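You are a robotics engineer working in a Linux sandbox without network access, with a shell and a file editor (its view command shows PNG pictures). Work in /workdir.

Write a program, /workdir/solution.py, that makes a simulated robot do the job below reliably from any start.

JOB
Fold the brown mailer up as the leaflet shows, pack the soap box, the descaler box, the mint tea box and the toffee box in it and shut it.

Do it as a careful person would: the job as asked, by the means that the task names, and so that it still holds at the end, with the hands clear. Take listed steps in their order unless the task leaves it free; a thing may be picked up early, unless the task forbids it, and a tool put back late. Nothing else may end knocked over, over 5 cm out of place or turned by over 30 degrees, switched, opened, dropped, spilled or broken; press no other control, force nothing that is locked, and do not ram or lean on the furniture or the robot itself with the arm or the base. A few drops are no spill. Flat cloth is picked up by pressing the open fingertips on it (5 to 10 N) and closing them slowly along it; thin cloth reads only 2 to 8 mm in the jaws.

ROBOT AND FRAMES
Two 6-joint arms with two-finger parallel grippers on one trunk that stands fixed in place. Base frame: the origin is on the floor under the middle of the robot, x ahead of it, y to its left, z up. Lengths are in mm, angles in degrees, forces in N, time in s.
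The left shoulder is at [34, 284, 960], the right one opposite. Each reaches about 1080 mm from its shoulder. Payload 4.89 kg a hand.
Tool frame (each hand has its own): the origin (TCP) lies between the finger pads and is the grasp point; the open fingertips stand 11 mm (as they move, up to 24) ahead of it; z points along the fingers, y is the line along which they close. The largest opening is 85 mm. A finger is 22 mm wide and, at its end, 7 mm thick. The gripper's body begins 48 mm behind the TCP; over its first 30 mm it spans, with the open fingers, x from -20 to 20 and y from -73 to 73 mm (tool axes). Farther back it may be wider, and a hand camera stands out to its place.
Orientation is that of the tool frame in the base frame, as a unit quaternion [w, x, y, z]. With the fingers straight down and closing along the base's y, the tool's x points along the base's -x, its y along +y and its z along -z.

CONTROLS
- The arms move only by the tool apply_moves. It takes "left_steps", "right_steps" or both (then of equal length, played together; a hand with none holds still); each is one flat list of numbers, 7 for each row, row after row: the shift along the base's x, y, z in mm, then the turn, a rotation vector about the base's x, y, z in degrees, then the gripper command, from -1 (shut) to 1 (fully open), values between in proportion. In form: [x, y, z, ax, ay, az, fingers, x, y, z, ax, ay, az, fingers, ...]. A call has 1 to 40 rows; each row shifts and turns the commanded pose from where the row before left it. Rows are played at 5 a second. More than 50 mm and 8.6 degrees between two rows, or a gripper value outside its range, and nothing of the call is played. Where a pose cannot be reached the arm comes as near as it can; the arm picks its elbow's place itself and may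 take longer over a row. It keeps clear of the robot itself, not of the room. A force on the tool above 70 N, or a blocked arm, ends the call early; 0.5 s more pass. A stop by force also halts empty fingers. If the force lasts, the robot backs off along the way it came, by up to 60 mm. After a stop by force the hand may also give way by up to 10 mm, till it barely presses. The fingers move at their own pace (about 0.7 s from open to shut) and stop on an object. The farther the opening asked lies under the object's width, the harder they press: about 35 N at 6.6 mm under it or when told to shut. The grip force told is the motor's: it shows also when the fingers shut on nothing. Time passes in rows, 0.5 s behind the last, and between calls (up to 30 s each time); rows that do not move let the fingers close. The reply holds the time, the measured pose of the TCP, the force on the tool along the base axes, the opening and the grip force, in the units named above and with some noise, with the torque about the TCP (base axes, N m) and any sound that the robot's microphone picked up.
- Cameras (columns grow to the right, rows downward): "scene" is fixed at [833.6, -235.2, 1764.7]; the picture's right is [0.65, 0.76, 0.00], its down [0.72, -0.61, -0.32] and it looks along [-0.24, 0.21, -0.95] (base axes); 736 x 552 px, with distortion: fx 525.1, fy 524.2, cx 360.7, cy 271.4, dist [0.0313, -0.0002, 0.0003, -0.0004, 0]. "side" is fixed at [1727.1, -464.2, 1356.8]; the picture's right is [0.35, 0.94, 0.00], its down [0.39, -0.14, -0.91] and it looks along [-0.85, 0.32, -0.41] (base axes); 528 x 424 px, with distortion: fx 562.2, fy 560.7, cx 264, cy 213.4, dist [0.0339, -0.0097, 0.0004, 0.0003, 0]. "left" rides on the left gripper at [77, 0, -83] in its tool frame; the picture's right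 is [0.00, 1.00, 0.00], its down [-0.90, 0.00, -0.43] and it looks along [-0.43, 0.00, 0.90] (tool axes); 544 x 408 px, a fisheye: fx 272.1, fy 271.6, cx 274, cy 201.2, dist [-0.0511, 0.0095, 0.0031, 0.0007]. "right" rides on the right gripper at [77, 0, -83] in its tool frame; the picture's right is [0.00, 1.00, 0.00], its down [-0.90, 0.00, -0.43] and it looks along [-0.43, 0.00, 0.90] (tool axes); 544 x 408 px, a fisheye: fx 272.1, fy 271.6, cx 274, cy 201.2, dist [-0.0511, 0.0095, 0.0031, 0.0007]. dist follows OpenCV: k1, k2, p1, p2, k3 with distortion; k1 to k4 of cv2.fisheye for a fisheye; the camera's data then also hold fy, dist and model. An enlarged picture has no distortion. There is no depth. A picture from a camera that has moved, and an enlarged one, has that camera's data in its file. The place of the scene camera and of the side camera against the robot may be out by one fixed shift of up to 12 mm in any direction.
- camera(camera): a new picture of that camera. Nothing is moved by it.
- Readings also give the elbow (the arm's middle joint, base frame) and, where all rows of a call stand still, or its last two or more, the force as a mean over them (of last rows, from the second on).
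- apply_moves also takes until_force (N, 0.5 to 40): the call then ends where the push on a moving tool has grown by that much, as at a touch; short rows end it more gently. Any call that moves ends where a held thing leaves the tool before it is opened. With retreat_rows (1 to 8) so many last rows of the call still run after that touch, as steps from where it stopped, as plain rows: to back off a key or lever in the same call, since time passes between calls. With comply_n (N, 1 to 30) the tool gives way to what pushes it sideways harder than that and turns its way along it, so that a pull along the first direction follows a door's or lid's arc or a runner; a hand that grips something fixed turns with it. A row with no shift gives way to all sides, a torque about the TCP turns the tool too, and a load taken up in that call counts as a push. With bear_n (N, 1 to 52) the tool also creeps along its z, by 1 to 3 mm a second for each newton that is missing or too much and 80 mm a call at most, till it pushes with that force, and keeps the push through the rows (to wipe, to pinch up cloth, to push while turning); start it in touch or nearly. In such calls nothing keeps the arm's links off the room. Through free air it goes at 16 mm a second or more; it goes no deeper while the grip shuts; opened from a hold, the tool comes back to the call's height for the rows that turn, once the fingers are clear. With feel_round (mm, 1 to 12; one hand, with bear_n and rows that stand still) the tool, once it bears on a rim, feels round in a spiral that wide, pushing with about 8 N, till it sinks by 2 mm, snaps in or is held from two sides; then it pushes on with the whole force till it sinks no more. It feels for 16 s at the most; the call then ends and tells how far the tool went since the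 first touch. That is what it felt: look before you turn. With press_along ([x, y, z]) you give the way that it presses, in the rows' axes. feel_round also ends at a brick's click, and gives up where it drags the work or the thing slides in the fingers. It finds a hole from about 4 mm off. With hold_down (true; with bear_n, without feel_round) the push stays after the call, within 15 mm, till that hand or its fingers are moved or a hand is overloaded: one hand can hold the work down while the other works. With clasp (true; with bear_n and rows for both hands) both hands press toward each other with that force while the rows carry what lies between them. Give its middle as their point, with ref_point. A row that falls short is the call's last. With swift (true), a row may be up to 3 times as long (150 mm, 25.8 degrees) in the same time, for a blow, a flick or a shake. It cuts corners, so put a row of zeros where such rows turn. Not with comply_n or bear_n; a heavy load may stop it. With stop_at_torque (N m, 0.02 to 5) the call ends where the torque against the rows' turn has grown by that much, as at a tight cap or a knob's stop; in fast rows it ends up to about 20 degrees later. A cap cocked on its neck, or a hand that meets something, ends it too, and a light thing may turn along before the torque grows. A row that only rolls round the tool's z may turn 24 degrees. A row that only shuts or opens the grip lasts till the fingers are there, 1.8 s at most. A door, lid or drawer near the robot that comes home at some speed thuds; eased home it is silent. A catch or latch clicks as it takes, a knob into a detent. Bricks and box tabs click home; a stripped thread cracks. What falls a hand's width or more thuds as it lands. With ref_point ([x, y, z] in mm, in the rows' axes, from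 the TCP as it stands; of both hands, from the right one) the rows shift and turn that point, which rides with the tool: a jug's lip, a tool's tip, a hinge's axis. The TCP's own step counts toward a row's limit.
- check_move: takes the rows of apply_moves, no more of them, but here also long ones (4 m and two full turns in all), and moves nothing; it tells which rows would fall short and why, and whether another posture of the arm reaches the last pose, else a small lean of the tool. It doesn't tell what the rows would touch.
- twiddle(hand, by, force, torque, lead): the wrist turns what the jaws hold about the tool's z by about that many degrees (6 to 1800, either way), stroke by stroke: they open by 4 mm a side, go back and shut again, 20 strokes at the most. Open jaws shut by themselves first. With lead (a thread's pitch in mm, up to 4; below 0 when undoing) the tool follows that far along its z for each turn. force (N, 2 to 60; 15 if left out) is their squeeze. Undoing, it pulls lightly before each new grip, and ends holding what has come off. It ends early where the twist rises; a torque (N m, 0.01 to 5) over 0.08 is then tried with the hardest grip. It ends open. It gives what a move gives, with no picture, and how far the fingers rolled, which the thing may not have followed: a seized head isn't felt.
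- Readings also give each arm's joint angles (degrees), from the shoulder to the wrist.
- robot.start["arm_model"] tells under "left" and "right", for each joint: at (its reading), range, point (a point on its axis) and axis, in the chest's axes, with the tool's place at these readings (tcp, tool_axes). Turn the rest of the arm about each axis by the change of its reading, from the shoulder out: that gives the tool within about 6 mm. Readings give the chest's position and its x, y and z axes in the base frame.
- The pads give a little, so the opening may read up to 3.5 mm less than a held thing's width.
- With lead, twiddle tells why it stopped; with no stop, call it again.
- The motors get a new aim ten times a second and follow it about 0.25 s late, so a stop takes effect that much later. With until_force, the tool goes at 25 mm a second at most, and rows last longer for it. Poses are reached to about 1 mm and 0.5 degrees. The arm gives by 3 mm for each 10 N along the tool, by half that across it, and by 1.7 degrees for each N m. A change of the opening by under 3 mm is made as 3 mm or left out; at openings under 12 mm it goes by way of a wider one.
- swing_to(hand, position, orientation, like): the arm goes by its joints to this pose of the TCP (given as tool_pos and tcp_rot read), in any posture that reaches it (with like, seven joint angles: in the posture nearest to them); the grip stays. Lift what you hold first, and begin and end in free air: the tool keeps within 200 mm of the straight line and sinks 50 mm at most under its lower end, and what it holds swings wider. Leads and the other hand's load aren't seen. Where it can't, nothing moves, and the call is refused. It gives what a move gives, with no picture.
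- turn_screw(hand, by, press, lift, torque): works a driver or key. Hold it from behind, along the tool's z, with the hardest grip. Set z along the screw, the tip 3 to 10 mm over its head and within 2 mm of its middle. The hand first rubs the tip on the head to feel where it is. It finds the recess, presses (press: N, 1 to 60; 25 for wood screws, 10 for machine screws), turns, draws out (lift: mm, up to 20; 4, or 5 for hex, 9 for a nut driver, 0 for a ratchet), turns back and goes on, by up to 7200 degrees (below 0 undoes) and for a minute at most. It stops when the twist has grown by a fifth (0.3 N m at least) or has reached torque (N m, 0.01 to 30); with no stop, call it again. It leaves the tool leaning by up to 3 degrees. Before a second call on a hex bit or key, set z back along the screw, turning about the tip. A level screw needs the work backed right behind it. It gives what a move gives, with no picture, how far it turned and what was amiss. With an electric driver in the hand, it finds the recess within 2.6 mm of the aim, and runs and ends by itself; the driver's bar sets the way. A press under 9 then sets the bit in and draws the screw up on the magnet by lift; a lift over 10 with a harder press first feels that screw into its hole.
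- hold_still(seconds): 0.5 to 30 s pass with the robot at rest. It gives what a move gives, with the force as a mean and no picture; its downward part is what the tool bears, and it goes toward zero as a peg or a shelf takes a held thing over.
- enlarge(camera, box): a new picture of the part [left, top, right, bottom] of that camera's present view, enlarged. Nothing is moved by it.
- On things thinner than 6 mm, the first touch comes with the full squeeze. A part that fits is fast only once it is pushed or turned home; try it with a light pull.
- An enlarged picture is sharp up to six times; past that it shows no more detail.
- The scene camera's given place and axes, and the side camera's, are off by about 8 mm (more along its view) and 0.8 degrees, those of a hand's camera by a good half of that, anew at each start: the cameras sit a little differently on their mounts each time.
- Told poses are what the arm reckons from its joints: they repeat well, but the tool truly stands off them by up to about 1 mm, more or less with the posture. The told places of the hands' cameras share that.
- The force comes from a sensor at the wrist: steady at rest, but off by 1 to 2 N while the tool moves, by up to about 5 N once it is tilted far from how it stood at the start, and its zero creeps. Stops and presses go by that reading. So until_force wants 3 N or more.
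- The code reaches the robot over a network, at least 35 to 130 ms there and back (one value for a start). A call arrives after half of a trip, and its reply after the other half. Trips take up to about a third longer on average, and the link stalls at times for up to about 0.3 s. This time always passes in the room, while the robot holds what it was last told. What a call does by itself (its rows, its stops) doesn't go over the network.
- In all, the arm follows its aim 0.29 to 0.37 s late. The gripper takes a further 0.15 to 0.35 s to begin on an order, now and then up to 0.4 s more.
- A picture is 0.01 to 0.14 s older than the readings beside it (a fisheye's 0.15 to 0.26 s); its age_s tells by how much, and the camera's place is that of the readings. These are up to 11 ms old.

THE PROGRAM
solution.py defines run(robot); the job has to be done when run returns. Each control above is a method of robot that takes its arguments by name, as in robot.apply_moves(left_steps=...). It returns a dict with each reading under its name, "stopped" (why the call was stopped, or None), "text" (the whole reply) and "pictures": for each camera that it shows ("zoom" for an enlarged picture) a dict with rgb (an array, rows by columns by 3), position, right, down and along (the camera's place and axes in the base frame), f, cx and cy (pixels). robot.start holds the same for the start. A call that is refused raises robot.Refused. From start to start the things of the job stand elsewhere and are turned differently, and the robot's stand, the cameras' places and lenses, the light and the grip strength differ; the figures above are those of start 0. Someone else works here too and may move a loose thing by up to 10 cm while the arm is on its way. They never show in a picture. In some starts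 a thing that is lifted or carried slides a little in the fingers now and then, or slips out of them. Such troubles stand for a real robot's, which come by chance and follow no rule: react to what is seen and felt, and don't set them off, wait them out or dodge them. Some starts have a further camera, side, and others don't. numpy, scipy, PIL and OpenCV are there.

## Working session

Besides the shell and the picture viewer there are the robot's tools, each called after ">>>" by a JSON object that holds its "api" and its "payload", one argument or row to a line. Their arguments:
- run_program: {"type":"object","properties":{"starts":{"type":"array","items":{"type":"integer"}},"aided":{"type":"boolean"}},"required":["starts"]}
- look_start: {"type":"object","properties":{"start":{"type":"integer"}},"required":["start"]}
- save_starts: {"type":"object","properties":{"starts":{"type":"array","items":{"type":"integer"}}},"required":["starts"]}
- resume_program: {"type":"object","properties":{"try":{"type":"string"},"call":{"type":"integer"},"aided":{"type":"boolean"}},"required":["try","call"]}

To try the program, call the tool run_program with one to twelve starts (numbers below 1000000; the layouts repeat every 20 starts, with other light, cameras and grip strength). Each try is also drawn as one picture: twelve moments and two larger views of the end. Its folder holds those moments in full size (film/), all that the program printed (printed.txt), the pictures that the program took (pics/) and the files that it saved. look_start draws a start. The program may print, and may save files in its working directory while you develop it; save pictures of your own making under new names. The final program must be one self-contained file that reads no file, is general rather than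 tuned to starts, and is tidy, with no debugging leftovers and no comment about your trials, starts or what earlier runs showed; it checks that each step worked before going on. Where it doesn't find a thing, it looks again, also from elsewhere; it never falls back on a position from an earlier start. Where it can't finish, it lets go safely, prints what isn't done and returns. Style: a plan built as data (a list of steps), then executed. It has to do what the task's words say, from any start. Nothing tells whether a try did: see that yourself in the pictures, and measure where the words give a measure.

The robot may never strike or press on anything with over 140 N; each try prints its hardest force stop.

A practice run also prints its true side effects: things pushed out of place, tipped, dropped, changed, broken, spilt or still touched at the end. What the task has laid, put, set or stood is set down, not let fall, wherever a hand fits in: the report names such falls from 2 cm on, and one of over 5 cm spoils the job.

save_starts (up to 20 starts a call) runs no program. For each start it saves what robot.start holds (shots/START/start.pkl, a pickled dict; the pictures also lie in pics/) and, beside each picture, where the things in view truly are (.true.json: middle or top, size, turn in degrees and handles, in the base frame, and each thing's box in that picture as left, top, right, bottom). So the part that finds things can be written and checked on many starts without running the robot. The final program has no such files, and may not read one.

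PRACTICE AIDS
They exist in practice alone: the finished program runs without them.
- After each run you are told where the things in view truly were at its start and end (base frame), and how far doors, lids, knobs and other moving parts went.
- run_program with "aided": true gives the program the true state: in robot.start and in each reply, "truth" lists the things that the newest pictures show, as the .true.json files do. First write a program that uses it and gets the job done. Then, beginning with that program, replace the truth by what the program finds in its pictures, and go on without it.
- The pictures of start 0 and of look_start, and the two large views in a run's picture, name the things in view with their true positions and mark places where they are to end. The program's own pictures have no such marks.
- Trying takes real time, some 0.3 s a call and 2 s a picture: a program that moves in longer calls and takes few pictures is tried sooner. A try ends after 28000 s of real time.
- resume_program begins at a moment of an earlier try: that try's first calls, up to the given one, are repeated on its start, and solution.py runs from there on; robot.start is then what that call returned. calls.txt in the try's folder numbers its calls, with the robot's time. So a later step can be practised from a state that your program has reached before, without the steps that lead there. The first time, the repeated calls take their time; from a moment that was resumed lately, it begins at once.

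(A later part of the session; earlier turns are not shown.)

```bash
cd /workdir && cat things.py see.py
```

```text
# ---------------------------------------------------------------- the things of the job

# The mailer's frame: origin under the middle of its base, x to its right, y toward its lid.
SIDE = {-1: 'left', 1: 'right'}
HALF = 1.5      # half the card's thickness

# A colour is log(red / green) and log(green / blue), less those of the grey table.
BROWN, PINK, BLUE, GREEN, YELLOW = (0.19, 0.26), (0.31, -0.07), (-0.34, -0.33), (-0.41, 0.36), (0.21, 0.94)
WHITE = (0, 0)
BOXES = {'soap box': ((68, 42, 18), PINK), 'descaler box': ((70, 40, 17), BLUE),
         'mint tea box': ((70, 44, 18), GREEN), 'toffee box': ((66, 40, 17), YELLOW)}


def rectangle(x0, x1, y0, y1):
    return [(x0, y0), (x1, y0), (x1, y1), (x0, y1)]


def prism(outline, z0, z1):
    return np.array([(x, y, z) for z in (z0, z1) for x, y in outline], float)


def cutting_pattern():
    """Each panel of the flat mailer: its parent, a point of its crease, the way out from the crease, its corners."""
    ear = [(94.8, 62), (145, 62), (148.8, 66), (148.8, 101.5), (124, 115), (94.8, 117.3)]
    wing = [(87.2, 122.7), (95, 124), (105, 129), (114, 137), (122, 146), (130, 157), (138.4, 171),
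            (138.4, 209.5), (87.2, 227.5)]
    tuck = [(82.3, 234.7), (82.3, 266), (80.5, 275), (75.5, 283), (68, 288), (59, 289.7)]
    panels = {
        'base': (None, (0, 0), (0, 1), rectangle(-98.1, 98.1, -59, 59)),
        'front wall': ('base', (0, -59), (0, -1), rectangle(-94.8, 94.8, -119.1, -59)),
        'back wall': ('base', (0, 59), (0, 1), rectangle(-94.8, 94.8, 59, 120)),
        'lid': ('back wall', (0, 120), (0, 1), rectangle(-87.2, 87.2, 120, 234.7)),
        'tuck flap': ('lid', (0, 234.7), (0, 1), tuck + [(-x, y) for x, y in tuck[::-1]])}
    for s, side in SIDE.items():
        for name, parent, crease, outline in (
                ('front ear', 'front wall', 94.8, [(x, -y) for x, y in ear]),
                ('back ear', 'back wall', 94.8, ear),
                ('lid wing', 'lid', 87.2, wing),
                ('outer wall', 'base', 98.1, rectangle(98.1, 159.2, -60.3, 60.3)),
                ('wall top', side + ' outer wall', 159.2, rectangle(159.2, 166, -56, 56)),
                ('inner wall', side + ' wall top', 166, [(166, -55.7), (223.8, -53), (223.8, 53), (166, 55.7)]),
                ('front tab', side + ' inner wall', 223.8, rectangle(223.8, 226.8, -42, -20)),
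                ('back tab', side + ' inner wall', 223.8, rectangle(223.8, 226.8, 20, 42))):
            panels[side + ' ' + name] = (parent, (s * crease, 0), (s, 0), [(s * x, y) for x, y in outline])
    return {name: (*panel[:3], prism(panel[3], -HALF, HALF)) for name, panel in panels.items()}


PANELS = cutting_pattern()
TRAY = {'front wall': 90, 'back wall': 90}


def placing(panel, folds):
    """Rotation and shift that take a panel from the flat pattern to its place at these crease angles."""
    parent, crease, out, _ = PANELS[panel]
    if parent is None:
        return np.eye(3), np.array([0, 0, HALF])
    axes, shift = placing(parent, folds)
    bend, pivot = turn(np.array([out[1], -out[0], 0]) * folds.get(panel, 0)), np.array([*crease, 0])
    return axes @ bend, shift + axes @ (pivot - bend @ pivot)


def panel_corners(panel, folds):
    axes, shift = placing(panel, folds)
    return PANELS[panel][3] @ axes.T + shift


class Thing:
    """Convex solids of one colour. The state holds their place and, for the mailer, its crease angles."""

    def __init__(self, name, colour, shape, yaws):
        self.name, self.colour, self.shape, self.yaws = name, colour, shape, yaws
        self.state, self.lost = {}, False

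    @property
    def place(self):
        return np.array([self.state[key] for key in ('x', 'y', 'yaw')])

    @place.setter
    def place(self, place):
        self.state.update(zip(('x', 'y', 'yaw'), place))

    def solids(self, state, table):
        frame = Frame([state['x'], state['y'], table.level + state.get('z', 0)], state['yaw'])
        return [frame.out(solid) for solid in self.shape(state)]


def new_mailer():
    return Thing('mailer', BROWN, lambda folds: [panel_corners(panel, folds) for panel in PANELS], range(-180, 180, 5))


def new_box(name):
    (length, width, height), colour = BOXES[name]
    block = prism(rectangle(-length / 2, length / 2, -width / 2, width / 2), 0, height)
    return Thing(name, colour, lambda state: [block], range(0, 180, 12))


LEAFLET = np.array([(-210, -96, 0), (210, -96, 0), (-210, 96, 265), (210, 96, 265)], float)


def new_leaflet():
    return Thing('leaflet', WHITE, lambda state: [LEAFLET], range(-30, 31, 3))


TABLE_SIZE = 860, 700
CELL = 4    # the plan of the table is a grid of cells this wide
GRID = np.stack(np.meshgrid(np.arange(100., 1300, CELL), np.arange(-620., 720, CELL), indexing='ij'), -1)


class Table:
    """The table's top. Until it is measured, it is taken as a strip at the usual height before the robot."""

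    def __init__(self):
        self.level, self.measured = 740, False
        self.near, self.far, self.right, self.left = 350, 1000, -170, 120

    def frame(self, place=(0, 0, 0)):
        return Frame([place[0], place[1], self.level], place[2])

    def points(self, plan):
        return np.concatenate([plan, np.full((*np.shape(plan)[:-1], 1), self.level)], -1)

    def inside(self, plan):
        """How far these points lie within the edges."""
        return np.minimum(plan - (self.near, self.right), (self.far, self.left) - plan).min(-1)


# ---------------------------------------------------------------- seeing

CAMERAS = ('scene',) + HANDS
LOOSE = {'x': 20, 'y': 20, 'yaw': 8}
SQUARE_TO = np.array([[0, -1], [1, 0]])


def lookup(image, pixels):
    pixels = np.float32(np.clip(pixels, -9, 9999))
    return cv2.remap(image, pixels[..., 0], pixels[..., 1], cv2.INTER_LINEAR)


def paint(image, pixels, value):
    cv2.fillPoly(image, [np.int32(np.clip(pixels, -3000, 3000) * 8)], value, shift=3)


def footprint(solids):
    mask = np.zeros(GRID.shape[:2], np.uint8)
    for solid in solids:
        paint(mask, cv2.convexHull(np.float32((solid[:, :2] - GRID[0, 0])[:, ::-1] / CELL)), 1)
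    return mask > 0


def distance_from(mask):
    """Each cell's distance in mm from the nearest marked cell."""
    return cv2.distanceTransform(np.uint8(mask == 0), cv2.DIST_L2, 5) * CELL


class View:
    """One picture, with its tones taken against the table's and with the arms and the floor masked."""

    def __init__(self, camera, picture, mounts, arms, table, focus):
        self.camera, self.picture, self.mounts = camera, picture, mounts
        self.place = np.array(picture['position'], float)
        self.axes = np.array([picture[axis] for axis in ('right', 'down', 'along')], float)
        red, green, blue = np.log(cv2.GaussianBlur(np.float32(picture['rgb']), (0, 0), 0.7) + 4).transpose(2, 0, 1)
        self.tones = np.dstack([red - green, green - blue, (red + green + blue) / 3])
        self.bare_of_arms = np.ones_like(red)
        for ball, pixel in zip(arms, self.pixels(arms[:, :3])):
            size = (ball[3] + 6) / np.linalg.norm(ball[:3] - self.place)
            if size < 0.7 and (ball[:3] - self.place) @ self.axes[2] > 20:
                cv2.circle(self.bare_of_arms, tuple(map(int, pixel)), int(1.2 * picture['f'] * np.arcsin(size)), 0, -1)
        self.clear = self.bare_of_arms.copy()
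        if table.measured:
            floor = np.array(rectangle(-300, 1700, table.right - 1000, table.right + 3))
            paint(self.clear, self.pixels(table.points(np.vstack(np.linspace(floor, np.roll(floor, -1, 0), 80, axis=1)))), 0)
        grey = self.table_tone(table, focus)
        self.tones -= grey
        self.headroom = max(np.log(250) - grey[2], 0.2)

    def pixels(self, points, mounts=None):
        """Where points show. `mounts` holds, by camera and axis, how far each camera sits off its told place."""
        picture, mount = self.picture, [(mounts or self.mounts)[self.camera, i] for i in range(6)]
        x, y, z = np.moveaxis(((points - self.place) @ self.axes.T - mount[:3]) @ turn(mount[3:]), -1, 0)
        k = picture['dist'] if picture.get('model') else np.zeros(5)
        if picture.get('model') == 'fisheye':
            aside = np.hypot(x, y) + 1e-9
            angle = np.arctan2(aside, z)
            gain = angle * np.polyval([*k[::-1], 1], np.minimum(angle, 1.3) ** 2) / aside
            u, v = x * gain, y * gain
        else:
            x, y = x / np.maximum(z, 1), y / np.maximum(z, 1)
            r2 = np.minimum(x * x + y * y, 2)
            gain = 1 + k[0] * r2 + k[1] * r2 ** 2 + k[4] * r2 ** 3 + 2 * (k[2] * y + k[3] * x)
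            u, v = x * gain + k[3] * r2, y * gain + k[2] * r2
        return np.stack([picture['f'] * u + picture['cx'], picture.get('fy', picture['f']) * v + picture['cy']], -1)

    def table_tone(self, table, focus):
        """The tone of the table near the focus: of all that is greyish there, that which is least brown."""
        plan = GRID[::3, ::3][table.inside(GRID[::3, ::3]) > 10]
        pixels = self.pixels(table.points(plan[np.argsort(np.linalg.norm(plan - focus, axis=1))]))[None]
        tones = lookup(self.tones, pixels)[lookup(self.clear, pixels) == 1]
        greys = tones[(np.abs(tones - (0, 0.02, 4.9)) < (0.2, 0.2, 1)).all(1)]
        if len(greys) < 10:
            return np.median(self.tones, (0, 1))
        warmth = greys[:, :2].sum(1)
        return np.median(greys[warmth < np.percentile(warmth, 20) + 0.18][:400], 0)

    def likeness(self, colour):
        """From 1 where the picture has this colour to -1 where it has another; 0 where it is masked."""
        red, green, light = self.tones.transpose(2, 0, 1)
        if colour == WHITE:
            like = 10 * (light + 2 * np.minimum(red + green, 0.08)) - 2
        else:
            ratio = (red + 1j * green) / complex(*colour)
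            if colour == PINK:      # it washes out in a bright picture
                ratio += 1.5 * np.maximum(light / self.headroom - 0.4, 0)
            like = 2 * (np.minimum(ratio.real, 1) - np.maximum(np.abs(ratio.imag) - 0.15, 0)) - 1
        if colour == YELLOW:
            like = np.minimum(like, -self.likeness(BROWN))
        return np.float32(np.clip(like, -1, 1) * self.clear)

    def rim(self, solids):
        """Points round the solids' silhouette, as blends of their corners, and the way out there in the picture."""
        corners = np.vstack(solids)
        pick, first = np.eye(len(corners)), 0
        covered, blends, normals = np.zeros_like(self.clear), [], []
        for solid in solids:
            rays = (solid - self.place) @ self.axes.T
            rays /= np.linalg.norm(rays, axis=1)[:, None]
            ahead = unit(rays.mean(0))
            right = unit(np.cross([0, 1, 0], ahead))
            flat = rays @ np.c_[right, np.cross(ahead, right)] / np.maximum(rays @ ahead, 0.05)[:, None]
            hull = cv2.convexHull(np.float32(flat * 1000), returnPoints=False).ravel() + first
            first += len(solid)
            ends = np.roll(hull, -1)
            counts = np.int32(np.linalg.norm(corners[ends] - corners[hull], axis=1) / 4) + 1
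            share = np.concatenate([np.arange(count) / count for count in counts])
            along = np.repeat(pick[ends] - pick[hull], counts, 0)
            blend = np.repeat(pick[hull], counts, 0) + share[:, None] * along
            pixels = self.pixels(blend @ corners)
            paint(covered, pixels, 1)
            normal = (self.pixels((blend + along / 100) @ corners) - pixels) @ SQUARE_TO
            blends.append(blend[share > 0])
            normals.append((normal / (np.hypot(*normal.T)[:, None] + 1e-12))[share > 0])
        blend, normal = np.vstack(blends), np.vstack(normals)
        beside = self.pixels(blend @ corners)[:, None] + np.array([-5, 2.5, 5])[:, None] * normal[:, None]
        free = ((lookup(covered, beside) > 0.5) == (True, False, False)).all(1) & (lookup(self.clear, beside) == 1).all(1)
        return blend[free], normal[free]


def edge_offsets(likeness, pixels, normals, reach):
    """How far along each normal the colour ends, in pixels; NaN where there is no clean edge within reach."""
    steps = np.arange(-reach - 4, reach + 5)
    profile = lookup(likeness, pixels[:, None] + steps[:, None] * normals[:, None])
    runs = np.lib.stride_tricks.sliding_window_view(profile, 8, axis=1)
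    clean = (runs[..., 3] > 0) & (runs[..., 4] <= 0) & (runs[..., :3].mean(2) > 0.2) & (runs[..., 5:].mean(2) < -0.3)
    offsets = np.where(clean, steps[3:-4] + runs[..., 3] / np.maximum(runs[..., 3] - runs[..., 4], 1e-6), np.inf)
    nearest = offsets[np.arange(len(pixels)), np.abs(offsets).argmin(1)]
    return np.where(np.isfinite(nearest), nearest, np.nan)


def fit(thing, guess, views, table, spreads):
    """Draws the thing's silhouette onto the edges in the views by changing the values named in `spreads`, each
    within about its spread. Gives the values, the number of rim points on an edge and the number in view."""
    values, keys, spread = dict(guess), list(spreads), np.array(list(spreads.values()), float)
    start, likenesses = np.array([values[key] for key in keys]), [view.likeness(thing.colour) for view in views]
    for reach in (24, 24, 16, 16, 10, 10, 7, 7, 5, 5):
        trials = [values] + [{**values, key: values[key] + 0.05} for key in keys]
        solids = [thing.solids(trial, table) for trial in trials]
        corners = [np.vstack(each) for each in solids]
        now = np.array([values[key] for key in keys])
        stiffness, pull, matched, total = np.diag(spread ** -2), (start - now) / spread ** 2, 0, 0
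        for view, likeness in zip(views, likenesses):
            blend, normals = view.rim(solids[0])
            if not len(blend):
                continue
            pixels = np.array([view.pixels(blend @ each, trial) for each, trial in zip(corners, trials)])
            offsets = edge_offsets(likeness, pixels[0], normals, reach)
            seen = np.isfinite(offsets)
            slack = 1 + view.picture['f'] / np.linalg.norm(blend[seen] @ corners[0] - view.place, axis=1)
            slopes = ((pixels[1:] - pixels[0]) * normals).sum(2)[:, seen] / 0.05
            weights = 1 / ((reach - 5) ** 2 / 2 + slack ** 2 + 4 * offsets[seen] ** 2)
            stiffness += slopes * weights @ slopes.T
            pull += slopes * weights @ offsets[seen]
            matched, total = matched + np.sum(np.abs(offsets[seen]) < 1.4 * slack), total + len(blend)
        values.update(zip(keys, now + np.linalg.solve(stiffness, pull)))
    return {key: values[key] for key in keys}, matched, total


def search(thing, view, table):
    """The place on the table at which the thing's silhouette covers its colour best."""
    plan = lookup(view.likeness(thing.colour), view.pixels(table.points(GRID)))
    allowed, found = table.inside(GRID) > (-20 if table.measured else -200), []
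    near = thing.place[:2] if thing.state else GRID[allowed].mean(0)
    for yaw in thing.yaws:
        solids = thing.solids({**thing.state, 'x': near[0], 'y': near[1], 'yaw': yaw}, table)
        shadows = [view.place[:2] + ray[:, :2] * (table.level - view.place[2]) / np.minimum(ray[:, 2:], -20) - near
                   for ray in (solid - view.place for solid in solids)]
        half = min(int(np.abs(np.vstack(shadows)).max() / CELL) + 8, 140)
        inside = np.zeros((2 * half + 1,) * 2, np.float32)
        for shadow in shadows:
            paint(inside, cv2.convexHull(np.float32(shadow[:, ::-1] / CELL + half)), 1)
        around = cv2.dilate(inside, np.ones((11, 11))) - inside
        pattern = inside / (inside.sum() + 1) - around / (around.sum() + 1)
        scores = cv2.filter2D(plan, -1, pattern, borderType=cv2.BORDER_CONSTANT)[allowed]
        found.append((scores.max(), *GRID[allowed][scores.argmax()], yaw))
    return dict(zip(LOOSE, max(found)[1:]))


def plainness(view, frame, panel, folds):
    """The share of a panel's cut edges that the picture shows sharply where these crease angles would put them."""
    _, crease, out, flat = PANELS[panel]
    count = len(flat) // 2
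    corners = frame.out(panel_corners(panel, folds)).reshape(2, count, 3).mean(0)
    depths, sharp = (flat[:count, :2] - crease) @ out, []
    for i in range(count):
        length = np.linalg.norm(corners[i] - corners[i - 1])
        if max(depths[i - 1], depths[i]) > 1 and length > 18:
            pixels = view.pixels(np.linspace(corners[i - 1], corners[i], int(length / 2)))
            across = pixels[:, None] + np.arange(-4, 5)[:, None] * (unit(pixels[-1] - pixels[0]) @ SQUARE_TO)
            light = lookup(view.tones, across)[lookup(view.bare_of_arms, across).min(1) == 1][..., 2]
            sharp += list(np.abs(light[:, 3:] - light[:, :-3]).max(1) > 0.15)
    return np.mean(sharp) if len(sharp) > 15 else np.nan


class Eyes:
    def __init__(self, arms, table):
        self.arms, self.table, self.views = arms, table, {}
        self.mounts = {(camera, axis): 0 for camera in CAMERAS for axis in range(6)}
        self.overview = None

    def look(self, cameras, thing=None):
        """New views; with a thing, that of the scene camera is enlarged round it."""
        robot, focus = self.arms.robot, thing.place[:2] if thing else (650, 0)
        self.arms.call('hold_still', seconds=0.5)
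        for camera in cameras:
            picture = None
            if camera == 'scene' and thing:
                pixels = self.overview.pixels(np.vstack(thing.solids(thing.state, self.table)))
                size = np.array(self.overview.clear.shape[::-1])
                box = [*np.clip(pixels.min(0) - 50, 0, size - 60), *np.clip(pixels.max(0) + 50, 60, size)]
                picture = robot.enlarge(camera=camera, box=[int(edge) for edge in box])['pictures']['zoom']
            self.views[camera] = View(camera, picture or robot.camera(camera=camera)['pictures'][camera],
                                      self.mounts, self.arms.shape(), self.table, focus)
            if camera == 'scene' and not thing:
                self.overview = self.views[camera]
        return [self.views[camera] for camera in cameras]

    def find(self, thing, views, spreads=LOOSE, share=0.7):
        """Finds the thing where it was last, else anywhere in the views. Tells whether it did."""
        for view in [None] * bool(thing.state) + views:
            guess = {**self.mounts, **thing.state, 'z': 0, **(search(thing, view, self.table) if view else {})}
            values, matched, total = fit(thing, guess, views, self.table, spreads)
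            if matched >= max(25, share * total):
                for key, value in values.items():
                    (self.mounts if key in self.mounts else thing.state)[key] = value
                thing.lost = False
                return True
        thing.lost = True
        return False

    def bare_table(self):
        """1 for the cells in which the last overview shows the table's own grey, -1 for others, 0 for hidden ones."""
        pixels = self.overview.pixels(self.table.points(GRID))
        grey = (np.abs(lookup(self.overview.tones, pixels)) < (0.05, 0.05, 0.36)).all(2)
        return np.where(grey, 1, -1) * (lookup(self.overview.bare_of_arms, pixels) == 1)

    def measure_table(self, mailer):
        """Finds the table's right and near edges in the last overview."""
        table, xs, ys = self.table, GRID[:, 0, 0], GRID[0, :, 1]
        top = np.where(footprint(mailer.solids(mailer.state, table)), 1, self.bare_table())

        def beginning(votes, places):
            climb = np.cumsum(np.where(votes > 0, 1, -1))
            end = np.argmax(climb - np.minimum.accumulate(climb))
            return places[np.argmin(climb[:end + 1])] + CELL / 2
        table.right = beginning(top[(xs > table.near) & (xs < table.far)].sum(0), ys)
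        table.near = beginning(top[:, (ys > table.right) & (ys < table.right + TABLE_SIZE[1] / 2)].sum(1), xs)
        table.far, table.left, table.measured = table.near + TABLE_SIZE[0], table.right + TABLE_SIZE[1], True
```

```bash
cd /workdir && cat job.py push.py boxes.py
```

```text
# ---------------------------------------------------------------- the state of the job

HAND_OF = {-1: 'left', 1: 'right'}
STATION_X = 596     # the mailer is folded this far ahead, its lid away from the robot, its right side off the table
OVERHUNG, SUPPORTED = 45, 115   # how far its middle lies within the table's edge
OVER_TRAY = to(0, 0, 130, 270, (0, -8), 85)


class Job:
    def __init__(self, robot):
        self.arms, self.table = Arms(robot), Table()
        self.eyes = Eyes(self.arms, self.table)
        self.mailer, self.leaflet = new_mailer(), new_leaflet()
        self.boxes = {name: new_box(name) for name in BOXES}
        self.holder = None      # the hand that pinches the front wall
        self.carrier = None     # the hand that holds a box
        self.locked = set()     # panels that can no longer swing
        self.inset = OVERHUNG

    def station(self):
        return np.array([STATION_X, self.table.right + self.inset, -90])

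    def work_at(self, place=(0, 0, 0)):
        """From here on the hands' waypoints are given in the frame of this place on the table."""
        self.arms.frame = self.table.frame(place)
        return self.arms

    def go_home(self, *hands):
        arms = self.work_at()
        away = [hand for hand in hands or HANDS if np.abs(arms.aim[hand] - HOME[hand]).max() > 5]
        if away:
            arms.travel({hand: arms.frame.pose_into(HOME[hand]) for hand in away})

    def spreads(self, thing):
        if thing.name in BOXES:
            return {**LOOSE, 'z': 4} if self.locked else LOOSE
        return {**LOOSE, **{key: 12 for key in thing.state if key in PANELS and key not in self.locked}}

    def find(self, thing, cameras):
        if not self.eyes.find(thing, self.eyes.look(cameras, thing), self.spreads(thing)):
            raise Failed('the %s is not to be seen as expected' % thing.name)

    def locate(self, cameras=CAMERAS):
        self.find(self.mailer, cameras)
        self.mailer.state['yaw'] = wrap(self.mailer.state['yaw'])
        return self.work_at(self.mailer.place)

    def seek(self, thing):
        """Looks for a thing all over the table, first from above and then with the right hand's camera."""
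        self.go_home()
        posts = [to(x, self.table.right + y, 320, 180, (0, 0), 85) for y in (100, 280) for x in (400, 620, 840)]
        if self.locked and thing.name in BOXES:
            posts.insert(0, Frame([*self.mailer.place[:2], 0], self.mailer.place[2]).pose_out(OVER_TRAY))
        views = self.eyes.look(['scene'])
        while not self.eyes.find(thing, views, self.spreads(thing), 0.3 if thing is self.leaflet else 0.6):
            if not posts:
                raise Failed('the %s is nowhere to be seen' % thing.name)
            self.arms.travel({'right': posts.pop(0)})
            views = self.eyes.look(['right'])


def find_table(job):
    job.seek(job.mailer)
    job.eyes.measure_table(job.mailer)


def touch_table(job):
    job.go_home()
    job.eyes.look(['scene'])
    spots = GRID[(distance_from(job.eyes.bare_table() < 1) > 45) & (job.table.inside(GRID) > 50)]
    if not len(spots):
        raise Failed('no bare spot on the table')
    spot = spots[np.linalg.norm(spots - job.station()[:2], axis=1).argmin()]
    job.arms.travel({'right': to(*spot, 25, 180, (0, 0), 0)})
    job.table.level += job.arms.feel('right', 50)
    job.work_at().go('right', to(z=100))


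def calibrate(job):
    """Finds how the three cameras sit on their mounts, from views of the flat mailer."""
    arms, views = job.work_at(), []
    x, y, _ = job.table.frame(job.mailer.place).out([*BALANCE, 0])
    for pose in (to(x + 30, y - 40, 230, 180), to(x, y - 20, 200, 265), to(x - 110, y - 30, 170, 330)):
        arms.go('right', to(lean=(0, 0), jaws=85), pose)
        views += job.eyes.look(['right'], job.mailer)
    job.go_home('right')
    views += job.eyes.look(['scene'], job.mailer)
    arms.travel({'left': to(x - 60, y, 260, 180, (0, 0), 85)})
    views += job.eyes.look(['left'], job.mailer)
    job.go_home('left')
    play = {(camera, axis): (8 if axis < 3 else 0.8) / (1 if camera == 'scene' else 2) for camera, axis in job.eyes.mounts}
    if not job.eyes.find(job.mailer, views, {**LOOSE, **play}, 0.88):
        raise Failed('the views of the mailer do not agree')


def survey(job):
    find_table(job)
    for thing in (job.leaflet, *job.boxes.values()):
        if not job.eyes.find(thing, [job.eyes.overview], share=0.3 if thing is job.leaflet else 0.7):
            job.seek(thing)
    corners = job.table.frame(job.leaflet.place).out(LEAFLET)
    job.arms.obstacles = np.vstack([balls(*ends, 3, 22) for ends in np.linspace(corners[:2], corners[2:], 17)])


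# ---------------------------------------------------------------- sliding the flat mailer to the table's edge

BALANCE, GYRATION = (0, 50), 165    # the flat mailer's centre of mass and the radius of its friction
OUTLINE = np.array([complex(s * x, y) for s in (-1, 1) for x, y in (
    (50, -119), (124, -115), (149, -101), (227, -53), (227, 0), (227, 53), (149, 101), (138, 171), (138, 210), (72, 288))])

# The shut fingers fit these nooks of the outline, and can push there in these directions.
NOOKS = (((156, -71.5), (95, 115, 135, 155, 175)), ((156, 71.5), (185, 205, 225, 245, 265)),
         ((94.5, 239), (195, 220, 245)))
PUSHES = np.array([(s * x, y, 90 + s * (way - 90), length) for s in (-1, 1) for (x, y), ways in NOOKS
                   for way in ways for length in (14, 28, 44, 62, 82, 105, 130)])


def heading(angle):
    return np.exp(1j * np.radians(angle))


def as_pairs(numbers):
    return np.stack([numbers.real, numbers.imag], -1)


def laid(places, points):
    """Points of the pattern, as complex numbers, with the mailer at these places."""
    return places[..., :1] + 1j * places[..., 1:2] + heading(places[..., 2:]) * points


def pushed(places, pushes, part=1):
    """Where a push takes the flat mailer, by the usual model of slow sliding."""
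    x, y, way, length = np.moveaxis(pushes, -1, 0)
    spin = np.degrees(((x - BALANCE[0]) * sin(way) - (y - BALANCE[1]) * cos(way)) * length * part / GYRATION ** 2)
    yaw, balance = places[..., 2], complex(*BALANCE)
    middle = laid(places, balance)[..., 0] + length * part * np.sinc(spin / 360) * heading(yaw + way + spin / 2)
    origin = middle - heading(yaw + spin) * balance
    return np.stack([origin.real, origin.imag, yaw + spin], -1)


def misfit(job, places):
    """Under 1 where the front wall's right end juts out over the table's edge and both arms can work on it."""
    off = places - (650, job.table.right + 60, -50)
    return np.linalg.norm([off[..., 0] / 65, off[..., 1] / 27, wrap(off[..., 2]) / 21], axis=0)


def leaflet_gap(job, points):
    local = (points - complex(*job.leaflet.place[:2])) / heading(job.leaflet.place[2])
    return np.maximum(np.abs(local.real) - LEAFLET[1, 0], LEAFLET[1, 1] - local.imag)


def hazard(job, places, boxes):
    """A cost for each push's place: near the leaflet, on a box, too far off the table, or the nook out of reach."""
    rim, nook = laid(places, OUTLINE), laid(places, PUSHES[:, :1] + 1j * PUSHES[:, 1:2])[..., 0]
    support = job.table.inside(as_pairs(laid(places, complex(*BALANCE))[..., 0]))
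    stretch = np.abs(nook - complex(*job.arms.bodies['right'].foot[:2]))
    shortfalls = [30 - leaflet_gap(job, rim).min(-1), 75 - support, 50 - leaflet_gap(job, nook), stretch - 880]
    shortfalls += [(60 - np.abs(rim - complex(*box.place[:2])).min(-1)) / 10 for box in boxes]
    return np.maximum(shortfalls, 0).sum(0) / 6


def push_way(place, push):
    """The right hand's poses for a push: down beside the nook, along with the mailer, back a little and up."""
    x, y, way, length = push
    nook = complex(x, y)
    clear = nook + 9 * complex(np.sign(x), np.sign(y))
    places = [pushed(place, push, part) for part in np.linspace(0, 1, 7)]
    roll = 180 + wrap(places[3][2] - 90, 180) - places[3][2]
    stops = [(place, clear, 70), (place, clear, 0.2), *[(each, nook, 0.2) for each in places],
             (places[-1], nook - 4 * heading(way), 0.2), (places[-1], clear, 70)]
    return [to(*as_pairs(laid(each, point))[0], z, each[2] + roll, (0, 0), 0) for each, point, z in stops]


def plan_pushes(job, boxes):
    """The cheapest series of pushes that a beam search finds, of those whose first push the right hand can make."""
    start = job.mailer.place
    places, costs, series, options = start[None], np.zeros(1), [[]], []
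    for _ in range(6):
        ends = pushed(places[:, None], PUSHES)
        spent = costs[:, None] + 0.3 + PUSHES[:, 3] / 500
        spent += sum(hazard(job, pushed(places[:, None], PUSHES, part), boxes) for part in (0.1, 0.55, 1))
        totals = spent + np.maximum(misfit(job, ends), 0.3)
        order = np.argsort(totals, axis=None)
        distinct = np.unique(np.round(ends.reshape(-1, 3)[order] / (20, 20, 8)), axis=0, return_index=True)[1]
        best = np.unravel_index(order[np.sort(distinct)[:80]], totals.shape)
        places, costs, series = ends[best], spent[best], [series[i] + [j] for i, j in zip(*best)]
        options += zip(totals[best], series)
    barred = set()
    for _, pushes in sorted(options):
        if pushes[0] not in barred and job.work_at().free('right', *push_way(start, PUSHES[pushes[0]])):
            return PUSHES[pushes]
        barred.add(pushes[0])
    raise Failed('no way to push the mailer')


def slide_to_edge(job):
    job.go_home('left')
    for _ in range(14):
        x, y, _ = job.table.frame(job.mailer.place).out([*BALANCE, 0])
        job.work_at().travel({'right': to(min(x, 750), min(y - 30, 50), 220, 220, (0, 0), 0)})
        job.locate(['right'])
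        place = job.mailer.place
        if misfit(job, place) < 1:
            return
        push = plan_pushes(job, job.boxes.values())[0]
        job.work_at().travel({'right': push_way(place, push)[0]})
        job.locate(['right'])
        if np.abs(wrap(job.mailer.place - place)).max() < 6:
            _, down, *along, up = push_way(job.mailer.place, push)
            job.work_at().go('right', raised(down, 12))
            job.arms.go('right', raised(down, 4), down, *along, pace=12)
            job.arms.go('right', up)
            job.mailer.place = pushed(job.mailer.place, push)
    raise Failed('the mailer does not slide into place')


# ---------------------------------------------------------------- handling the four boxes

# Where each box goes in the mailer. The lid's wings and tuck flap need the room along the side and front walls.
BERTHS = {'soap box': (-43, 28), 'descaler box': (42.5, 28), 'mint tea box': (-42, -23), 'toffee box': (44, -22)}
TIPPED = 10     # a box is set in tipped by this much, which keeps the knuckles off the side wall
HOVER, LOW, HIGH = 90, 35, 80   # the hand looks from the first height and carries at the second, or over walls


def grasps():
    """Ways to take a box, upright ones first: the pose in the box's frame, the side of the box that the jaws
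    span, and how far they are askew (they turn the box square as they shut). A leaning hand reaches farther."""
    for lean in range(0, 61, 5):
        for side, skew in ((1, 0), (1, -12), (1, 12), (0, 0), (1, -25), (1, 25)):
            for way in (90 - 90 * side, 270 - 90 * side):
                out = min(lean, 15) * side
                yield to(out * cos(way), out * sin(way), 8 + 8 * sin(lean), way + 180 * (lean > 35),
                         (lean * cos(way), lean * sin(way)), 85 - 15 * side), side, skew


def placed(job, hand, place, grasp, skew=0):
    """The hand's pose for a grasp of a box at this place."""
    askew = np.r_[grasp[:3], Frame(yaw=skew).pose_out(grasp)[3:]]
    return job.arms.bodies[hand].unwound(Frame([*place[:2], 0], place[2]).pose_out(askew))


def hand_clear(job, hand, box, pose):
    """Whether the hand keeps off the other boxes and off all that stands up of the mailer."""
    spread = tool_axes(pose)[:2, 1] * (pose[6] / 2 + 6)
    for other in job.boxes.values():
        tips = job.table.frame(other.place).into(job.table.points([pose[:2] + spread, pose[:2] - spread]))
        if other is not box and (np.abs(tips[:, :2]) < np.array(BOXES[other.name][0][:2]) / 2 + 13).all(1).any():
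            return False
    edges = np.vstack([balls(*ends, 0, 12) for solid in job.mailer.solids(job.mailer.state, job.table)
                       for ends in zip(solid, np.roll(solid, 1, 0))])
    standing = edges[edges[:, 2] > job.table.level + 10]
    return not len(standing) or gap_between(job.arms.bodies[hand].shape(job.arms.frame.pose_out(pose))[1], standing) > 0


def choose_grasp(job, box, choices, hands=('right', 'left')):
    """The first of these grasps that a hand can make, or None."""
    arms = job.work_at()
    for hand in hands:
        for grasp, side, skew in choices:
            pose = placed(job, hand, box.place, grasp, skew)
            if arms.free(hand, backed(pose, HOVER), pose, raised(pose, LOW)) and hand_clear(job, hand, box, pose):
                return hand, pose, grasp, BOXES[box.name][0][side]
    return None


def check_hold(job, box, span):
    if not span - 6 < job.arms.opening(job.carrier) < span + 4 or job.arms.reading[job.carrier + '_gripper_force'] < 4:
        box.lost = True
        raise Failed('the %s is not in the jaws' % box.name)


def in_mailer_frame(job, box):
    return job.table.frame(job.mailer.place).into(box.solids(box.state, job.table)[0])


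def pick_up(job, box, choices, hands=('right', 'left')):
    """Takes a box after a close look at it. Gives the hand's pose in the box's frame and the width held."""
    arms, seen_from = job.work_at(), {}
    for _ in range(5):
        choice = choose_grasp(job, box, choices, hands)
        if not choice:
            raise Failed('the %s is out of reach' % box.name)
        hand, pose, grasp, span = choice
        if hand in seen_from and np.abs(seen_from[hand] - pose).max() < 14:
            break
        job.go_home(*set(HANDS) - {hand})
        arms.travel({hand: backed(pose, HOVER)})
        job.find(box, [hand])
        seen_from = {hand: pose}
    else:
        raise Failed('the %s does not stay put' % box.name)
    arms.go(hand, backed(pose, 45), pose, pace=20)
    arms.jaws(hand, span - 8)
    job.carrier = hand
    check_hold(job, box, span)
    by_walls = job.locked and in_mailer_frame(job, box)[:, 1].max() > -65
    arms.shift(hand, z=HIGH if by_walls else LOW, pace=15)
    check_hold(job, box, span)
    return backed(grasp, finger_reach(grasp[6]) - finger_reach(span - 8), span - 8), span


def set_down(job, box, span, depth, opening):
    check_hold(job, box, span)
    job.arms.feel(job.carrier, depth, pace=2)
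    job.arms.jaws(job.carrier, opening)
    hand, job.carrier = job.carrier, None
    job.arms.go(hand, backed(job.arms.pose(hand), 30), pace=8)
    job.arms.go(hand, backed(job.arms.pose(hand), HOVER - 30))


def parking_room(job, box):
    """For each cell, how far a box there stays clear of the edges and the other things, and of all that folding sweeps."""
    places = [job.mailer.place]
    if not job.locked and misfit(job, places[0]) > 1:
        for push in plan_pushes(job, ()):
            places += [pushed(places[-1], push, part) for part in (0.25, 0.5, 0.75, 1)]
    places += list(np.linspace((*places[-1][:2], wrap(places[-1][2])), job.station(), 6))
    swept = [solid for place in places for solid in job.mailer.solids(dict(zip(LOOSE, place)), job.table)]
    swept += [job.table.frame(job.station()).out(prism(rectangle(-290, 0, -110, 290), 0, 0))]
    gaps = [job.table.inside(GRID) - 42, leaflet_gap(job, GRID @ (1, 1j)) - 90]
    gaps += [np.linalg.norm(GRID - other.place[:2], axis=2) - 100 for other in job.boxes.values() if other is not box]
    return np.min(gaps, 0), distance_from(footprint(swept)) - 50


def choose_spot(job, grasp, merit):
    """The place of most merit to which the hand can carry its box and from which the right hand can pack it."""
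    arms, lifted = job.arms, job.arms.pose(job.carrier)
    spots = GRID[::5, ::5].reshape(-1, 2)[np.argsort(-merit[::5, ::5], axis=None)]
    for spot in spots[:400]:
        for swing in (0, 40, -40, 80, -80, 120, -120):
            place = (*spot, lifted[3] - grasp[3] + swing)
            pose = placed(job, job.carrier, place, grasp)
            if handy(job, place) and arms.free(job.carrier, backed(pose, HOVER), pose, raised(pose, LOW), lifted):
                return place
    raise Failed('no room to put the box')


def park(job, name):
    """Puts a box out of the mailer's way, where the right hand can take it upright; by stages if need be."""
    box, arms = job.boxes[name], job.work_at()
    for stage in range(3):
        free, unswept = parking_room(job, box)
        unswept = np.minimum(unswept, STATION_X - 120 - GRID[..., 0])
        distance = np.linalg.norm(GRID - box.place[:2], axis=2)
        if np.minimum(free + 10, unswept).flat[distance.argmin()] > -15 * stage:
            if handy(job, box.place, 4) and choose_grasp(job, box, PACKING_GRASPS, ['right']):
                return
        grasp, span = pick_up(job, box, list(grasps()))
        hand = job.carrier
        place = choose_spot(job, grasp, 5 * np.minimum(free, 0) + np.minimum(free, 15) + np.minimum(unswept, 25) - distance / 15)
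        pose = placed(job, hand, place, grasp)
        arms.go(hand, raised(pose, arms.pose(hand)[2] - pose[2]), raised(pose, 12), pace=30)
        set_down(job, box, span, 20, min(span + 24, 85))
        box.place = place
        job.find(box, [hand])


PACKING_GRASPS = [(to(0, -5 * s, 10, 180 + 90 * s, (0, -12 * s), 85), 0, 0) for s in (1, -1)]


def handy(job, place, margin=12):
    """Whether the right hand could take a box for packing there, and that much nearer to the robot."""
    poses = [placed(job, 'right', np.subtract(place, (margin, 0, 0)), grasp) for grasp, _, _ in PACKING_GRASPS]
    return any(job.arms.free('right', backed(pose, HOVER), pose - (0, 0, 0, margin, 0, 0, 0), pose + (0, 0, 0, margin, 0, 0, 0))
               for pose in poses)


def stowed(job, box):
    return (np.abs(in_mailer_frame(job, box)[:, :2]) < (92, 60)).all()


def slide_in_jaws(job, box, held):
    """How far the right hand's last view shows its box to have slid sideways from the frame `held`."""
    guess = dict(zip(('x', 'y', 'z', 'yaw'), (*held.origin - (0, 0, job.table.level), held.yaw)))
    values, matched, _ = fit(box, {**job.eyes.mounts, **guess}, [job.eyes.views['right']], job.table, {'x': 6, 'y': 6, 'z': 2})
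    return held.into([values['x'], values['y'], 0])[1] if matched > 12 else 0


def pack(job, name):
    box, (x, y), length = job.boxes[name], BERTHS[name], BOXES[name][0][0]
    release_front_wall(job)
    if not choose_grasp(job, box, PACKING_GRASPS, ['right']):
        if stowed(job, box):
            return
        park(job, name)
    grasp, span = pick_up(job, box, PACKING_GRASPS, ['right'])
    arms, s, yaw = job.work_at(job.mailer.place), np.sign(x), 270 - grasp[3]
    before_wall = Frame([x - 12 * s, -115, arms.pose('right')[2] - grasp[2]], yaw)
    arms.travel({'right': before_wall.pose_out(grasp)}, 0)
    held = Frame(arms.frame.out(before_wall.origin), arms.frame.yaw + yaw)
    job.locate(['scene', 'right'])
    check_hold(job, box, span)
    grasp[1] -= slide_in_jaws(job, box, held)
    level = Frame([x, y, 2 * HALF], yaw).pose_out(grasp)
    pose = swung(level, np.array([x - s * length / 2, y, 2 * HALF]), [0, -s * TIPPED, 0])
    inner = pose - (12 * s, 0, 0, 0, 0, 0, 0)
    arms.go('right', to(z=level[2] + HIGH), raised(inner, HIGH), raised(inner, 24), raised(pose, 22), pace=20)
    set_down(job, box, span, 28, span + 6)
    box.place = *arms.frame.out([x, y, 0])[:2], arms.frame.yaw
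    arms.go('right', OVER_TRAY)
    job.find(box, ['right'])
    if not stowed(job, box):
        raise Failed('the %s does not lie in the mailer' % name)
```

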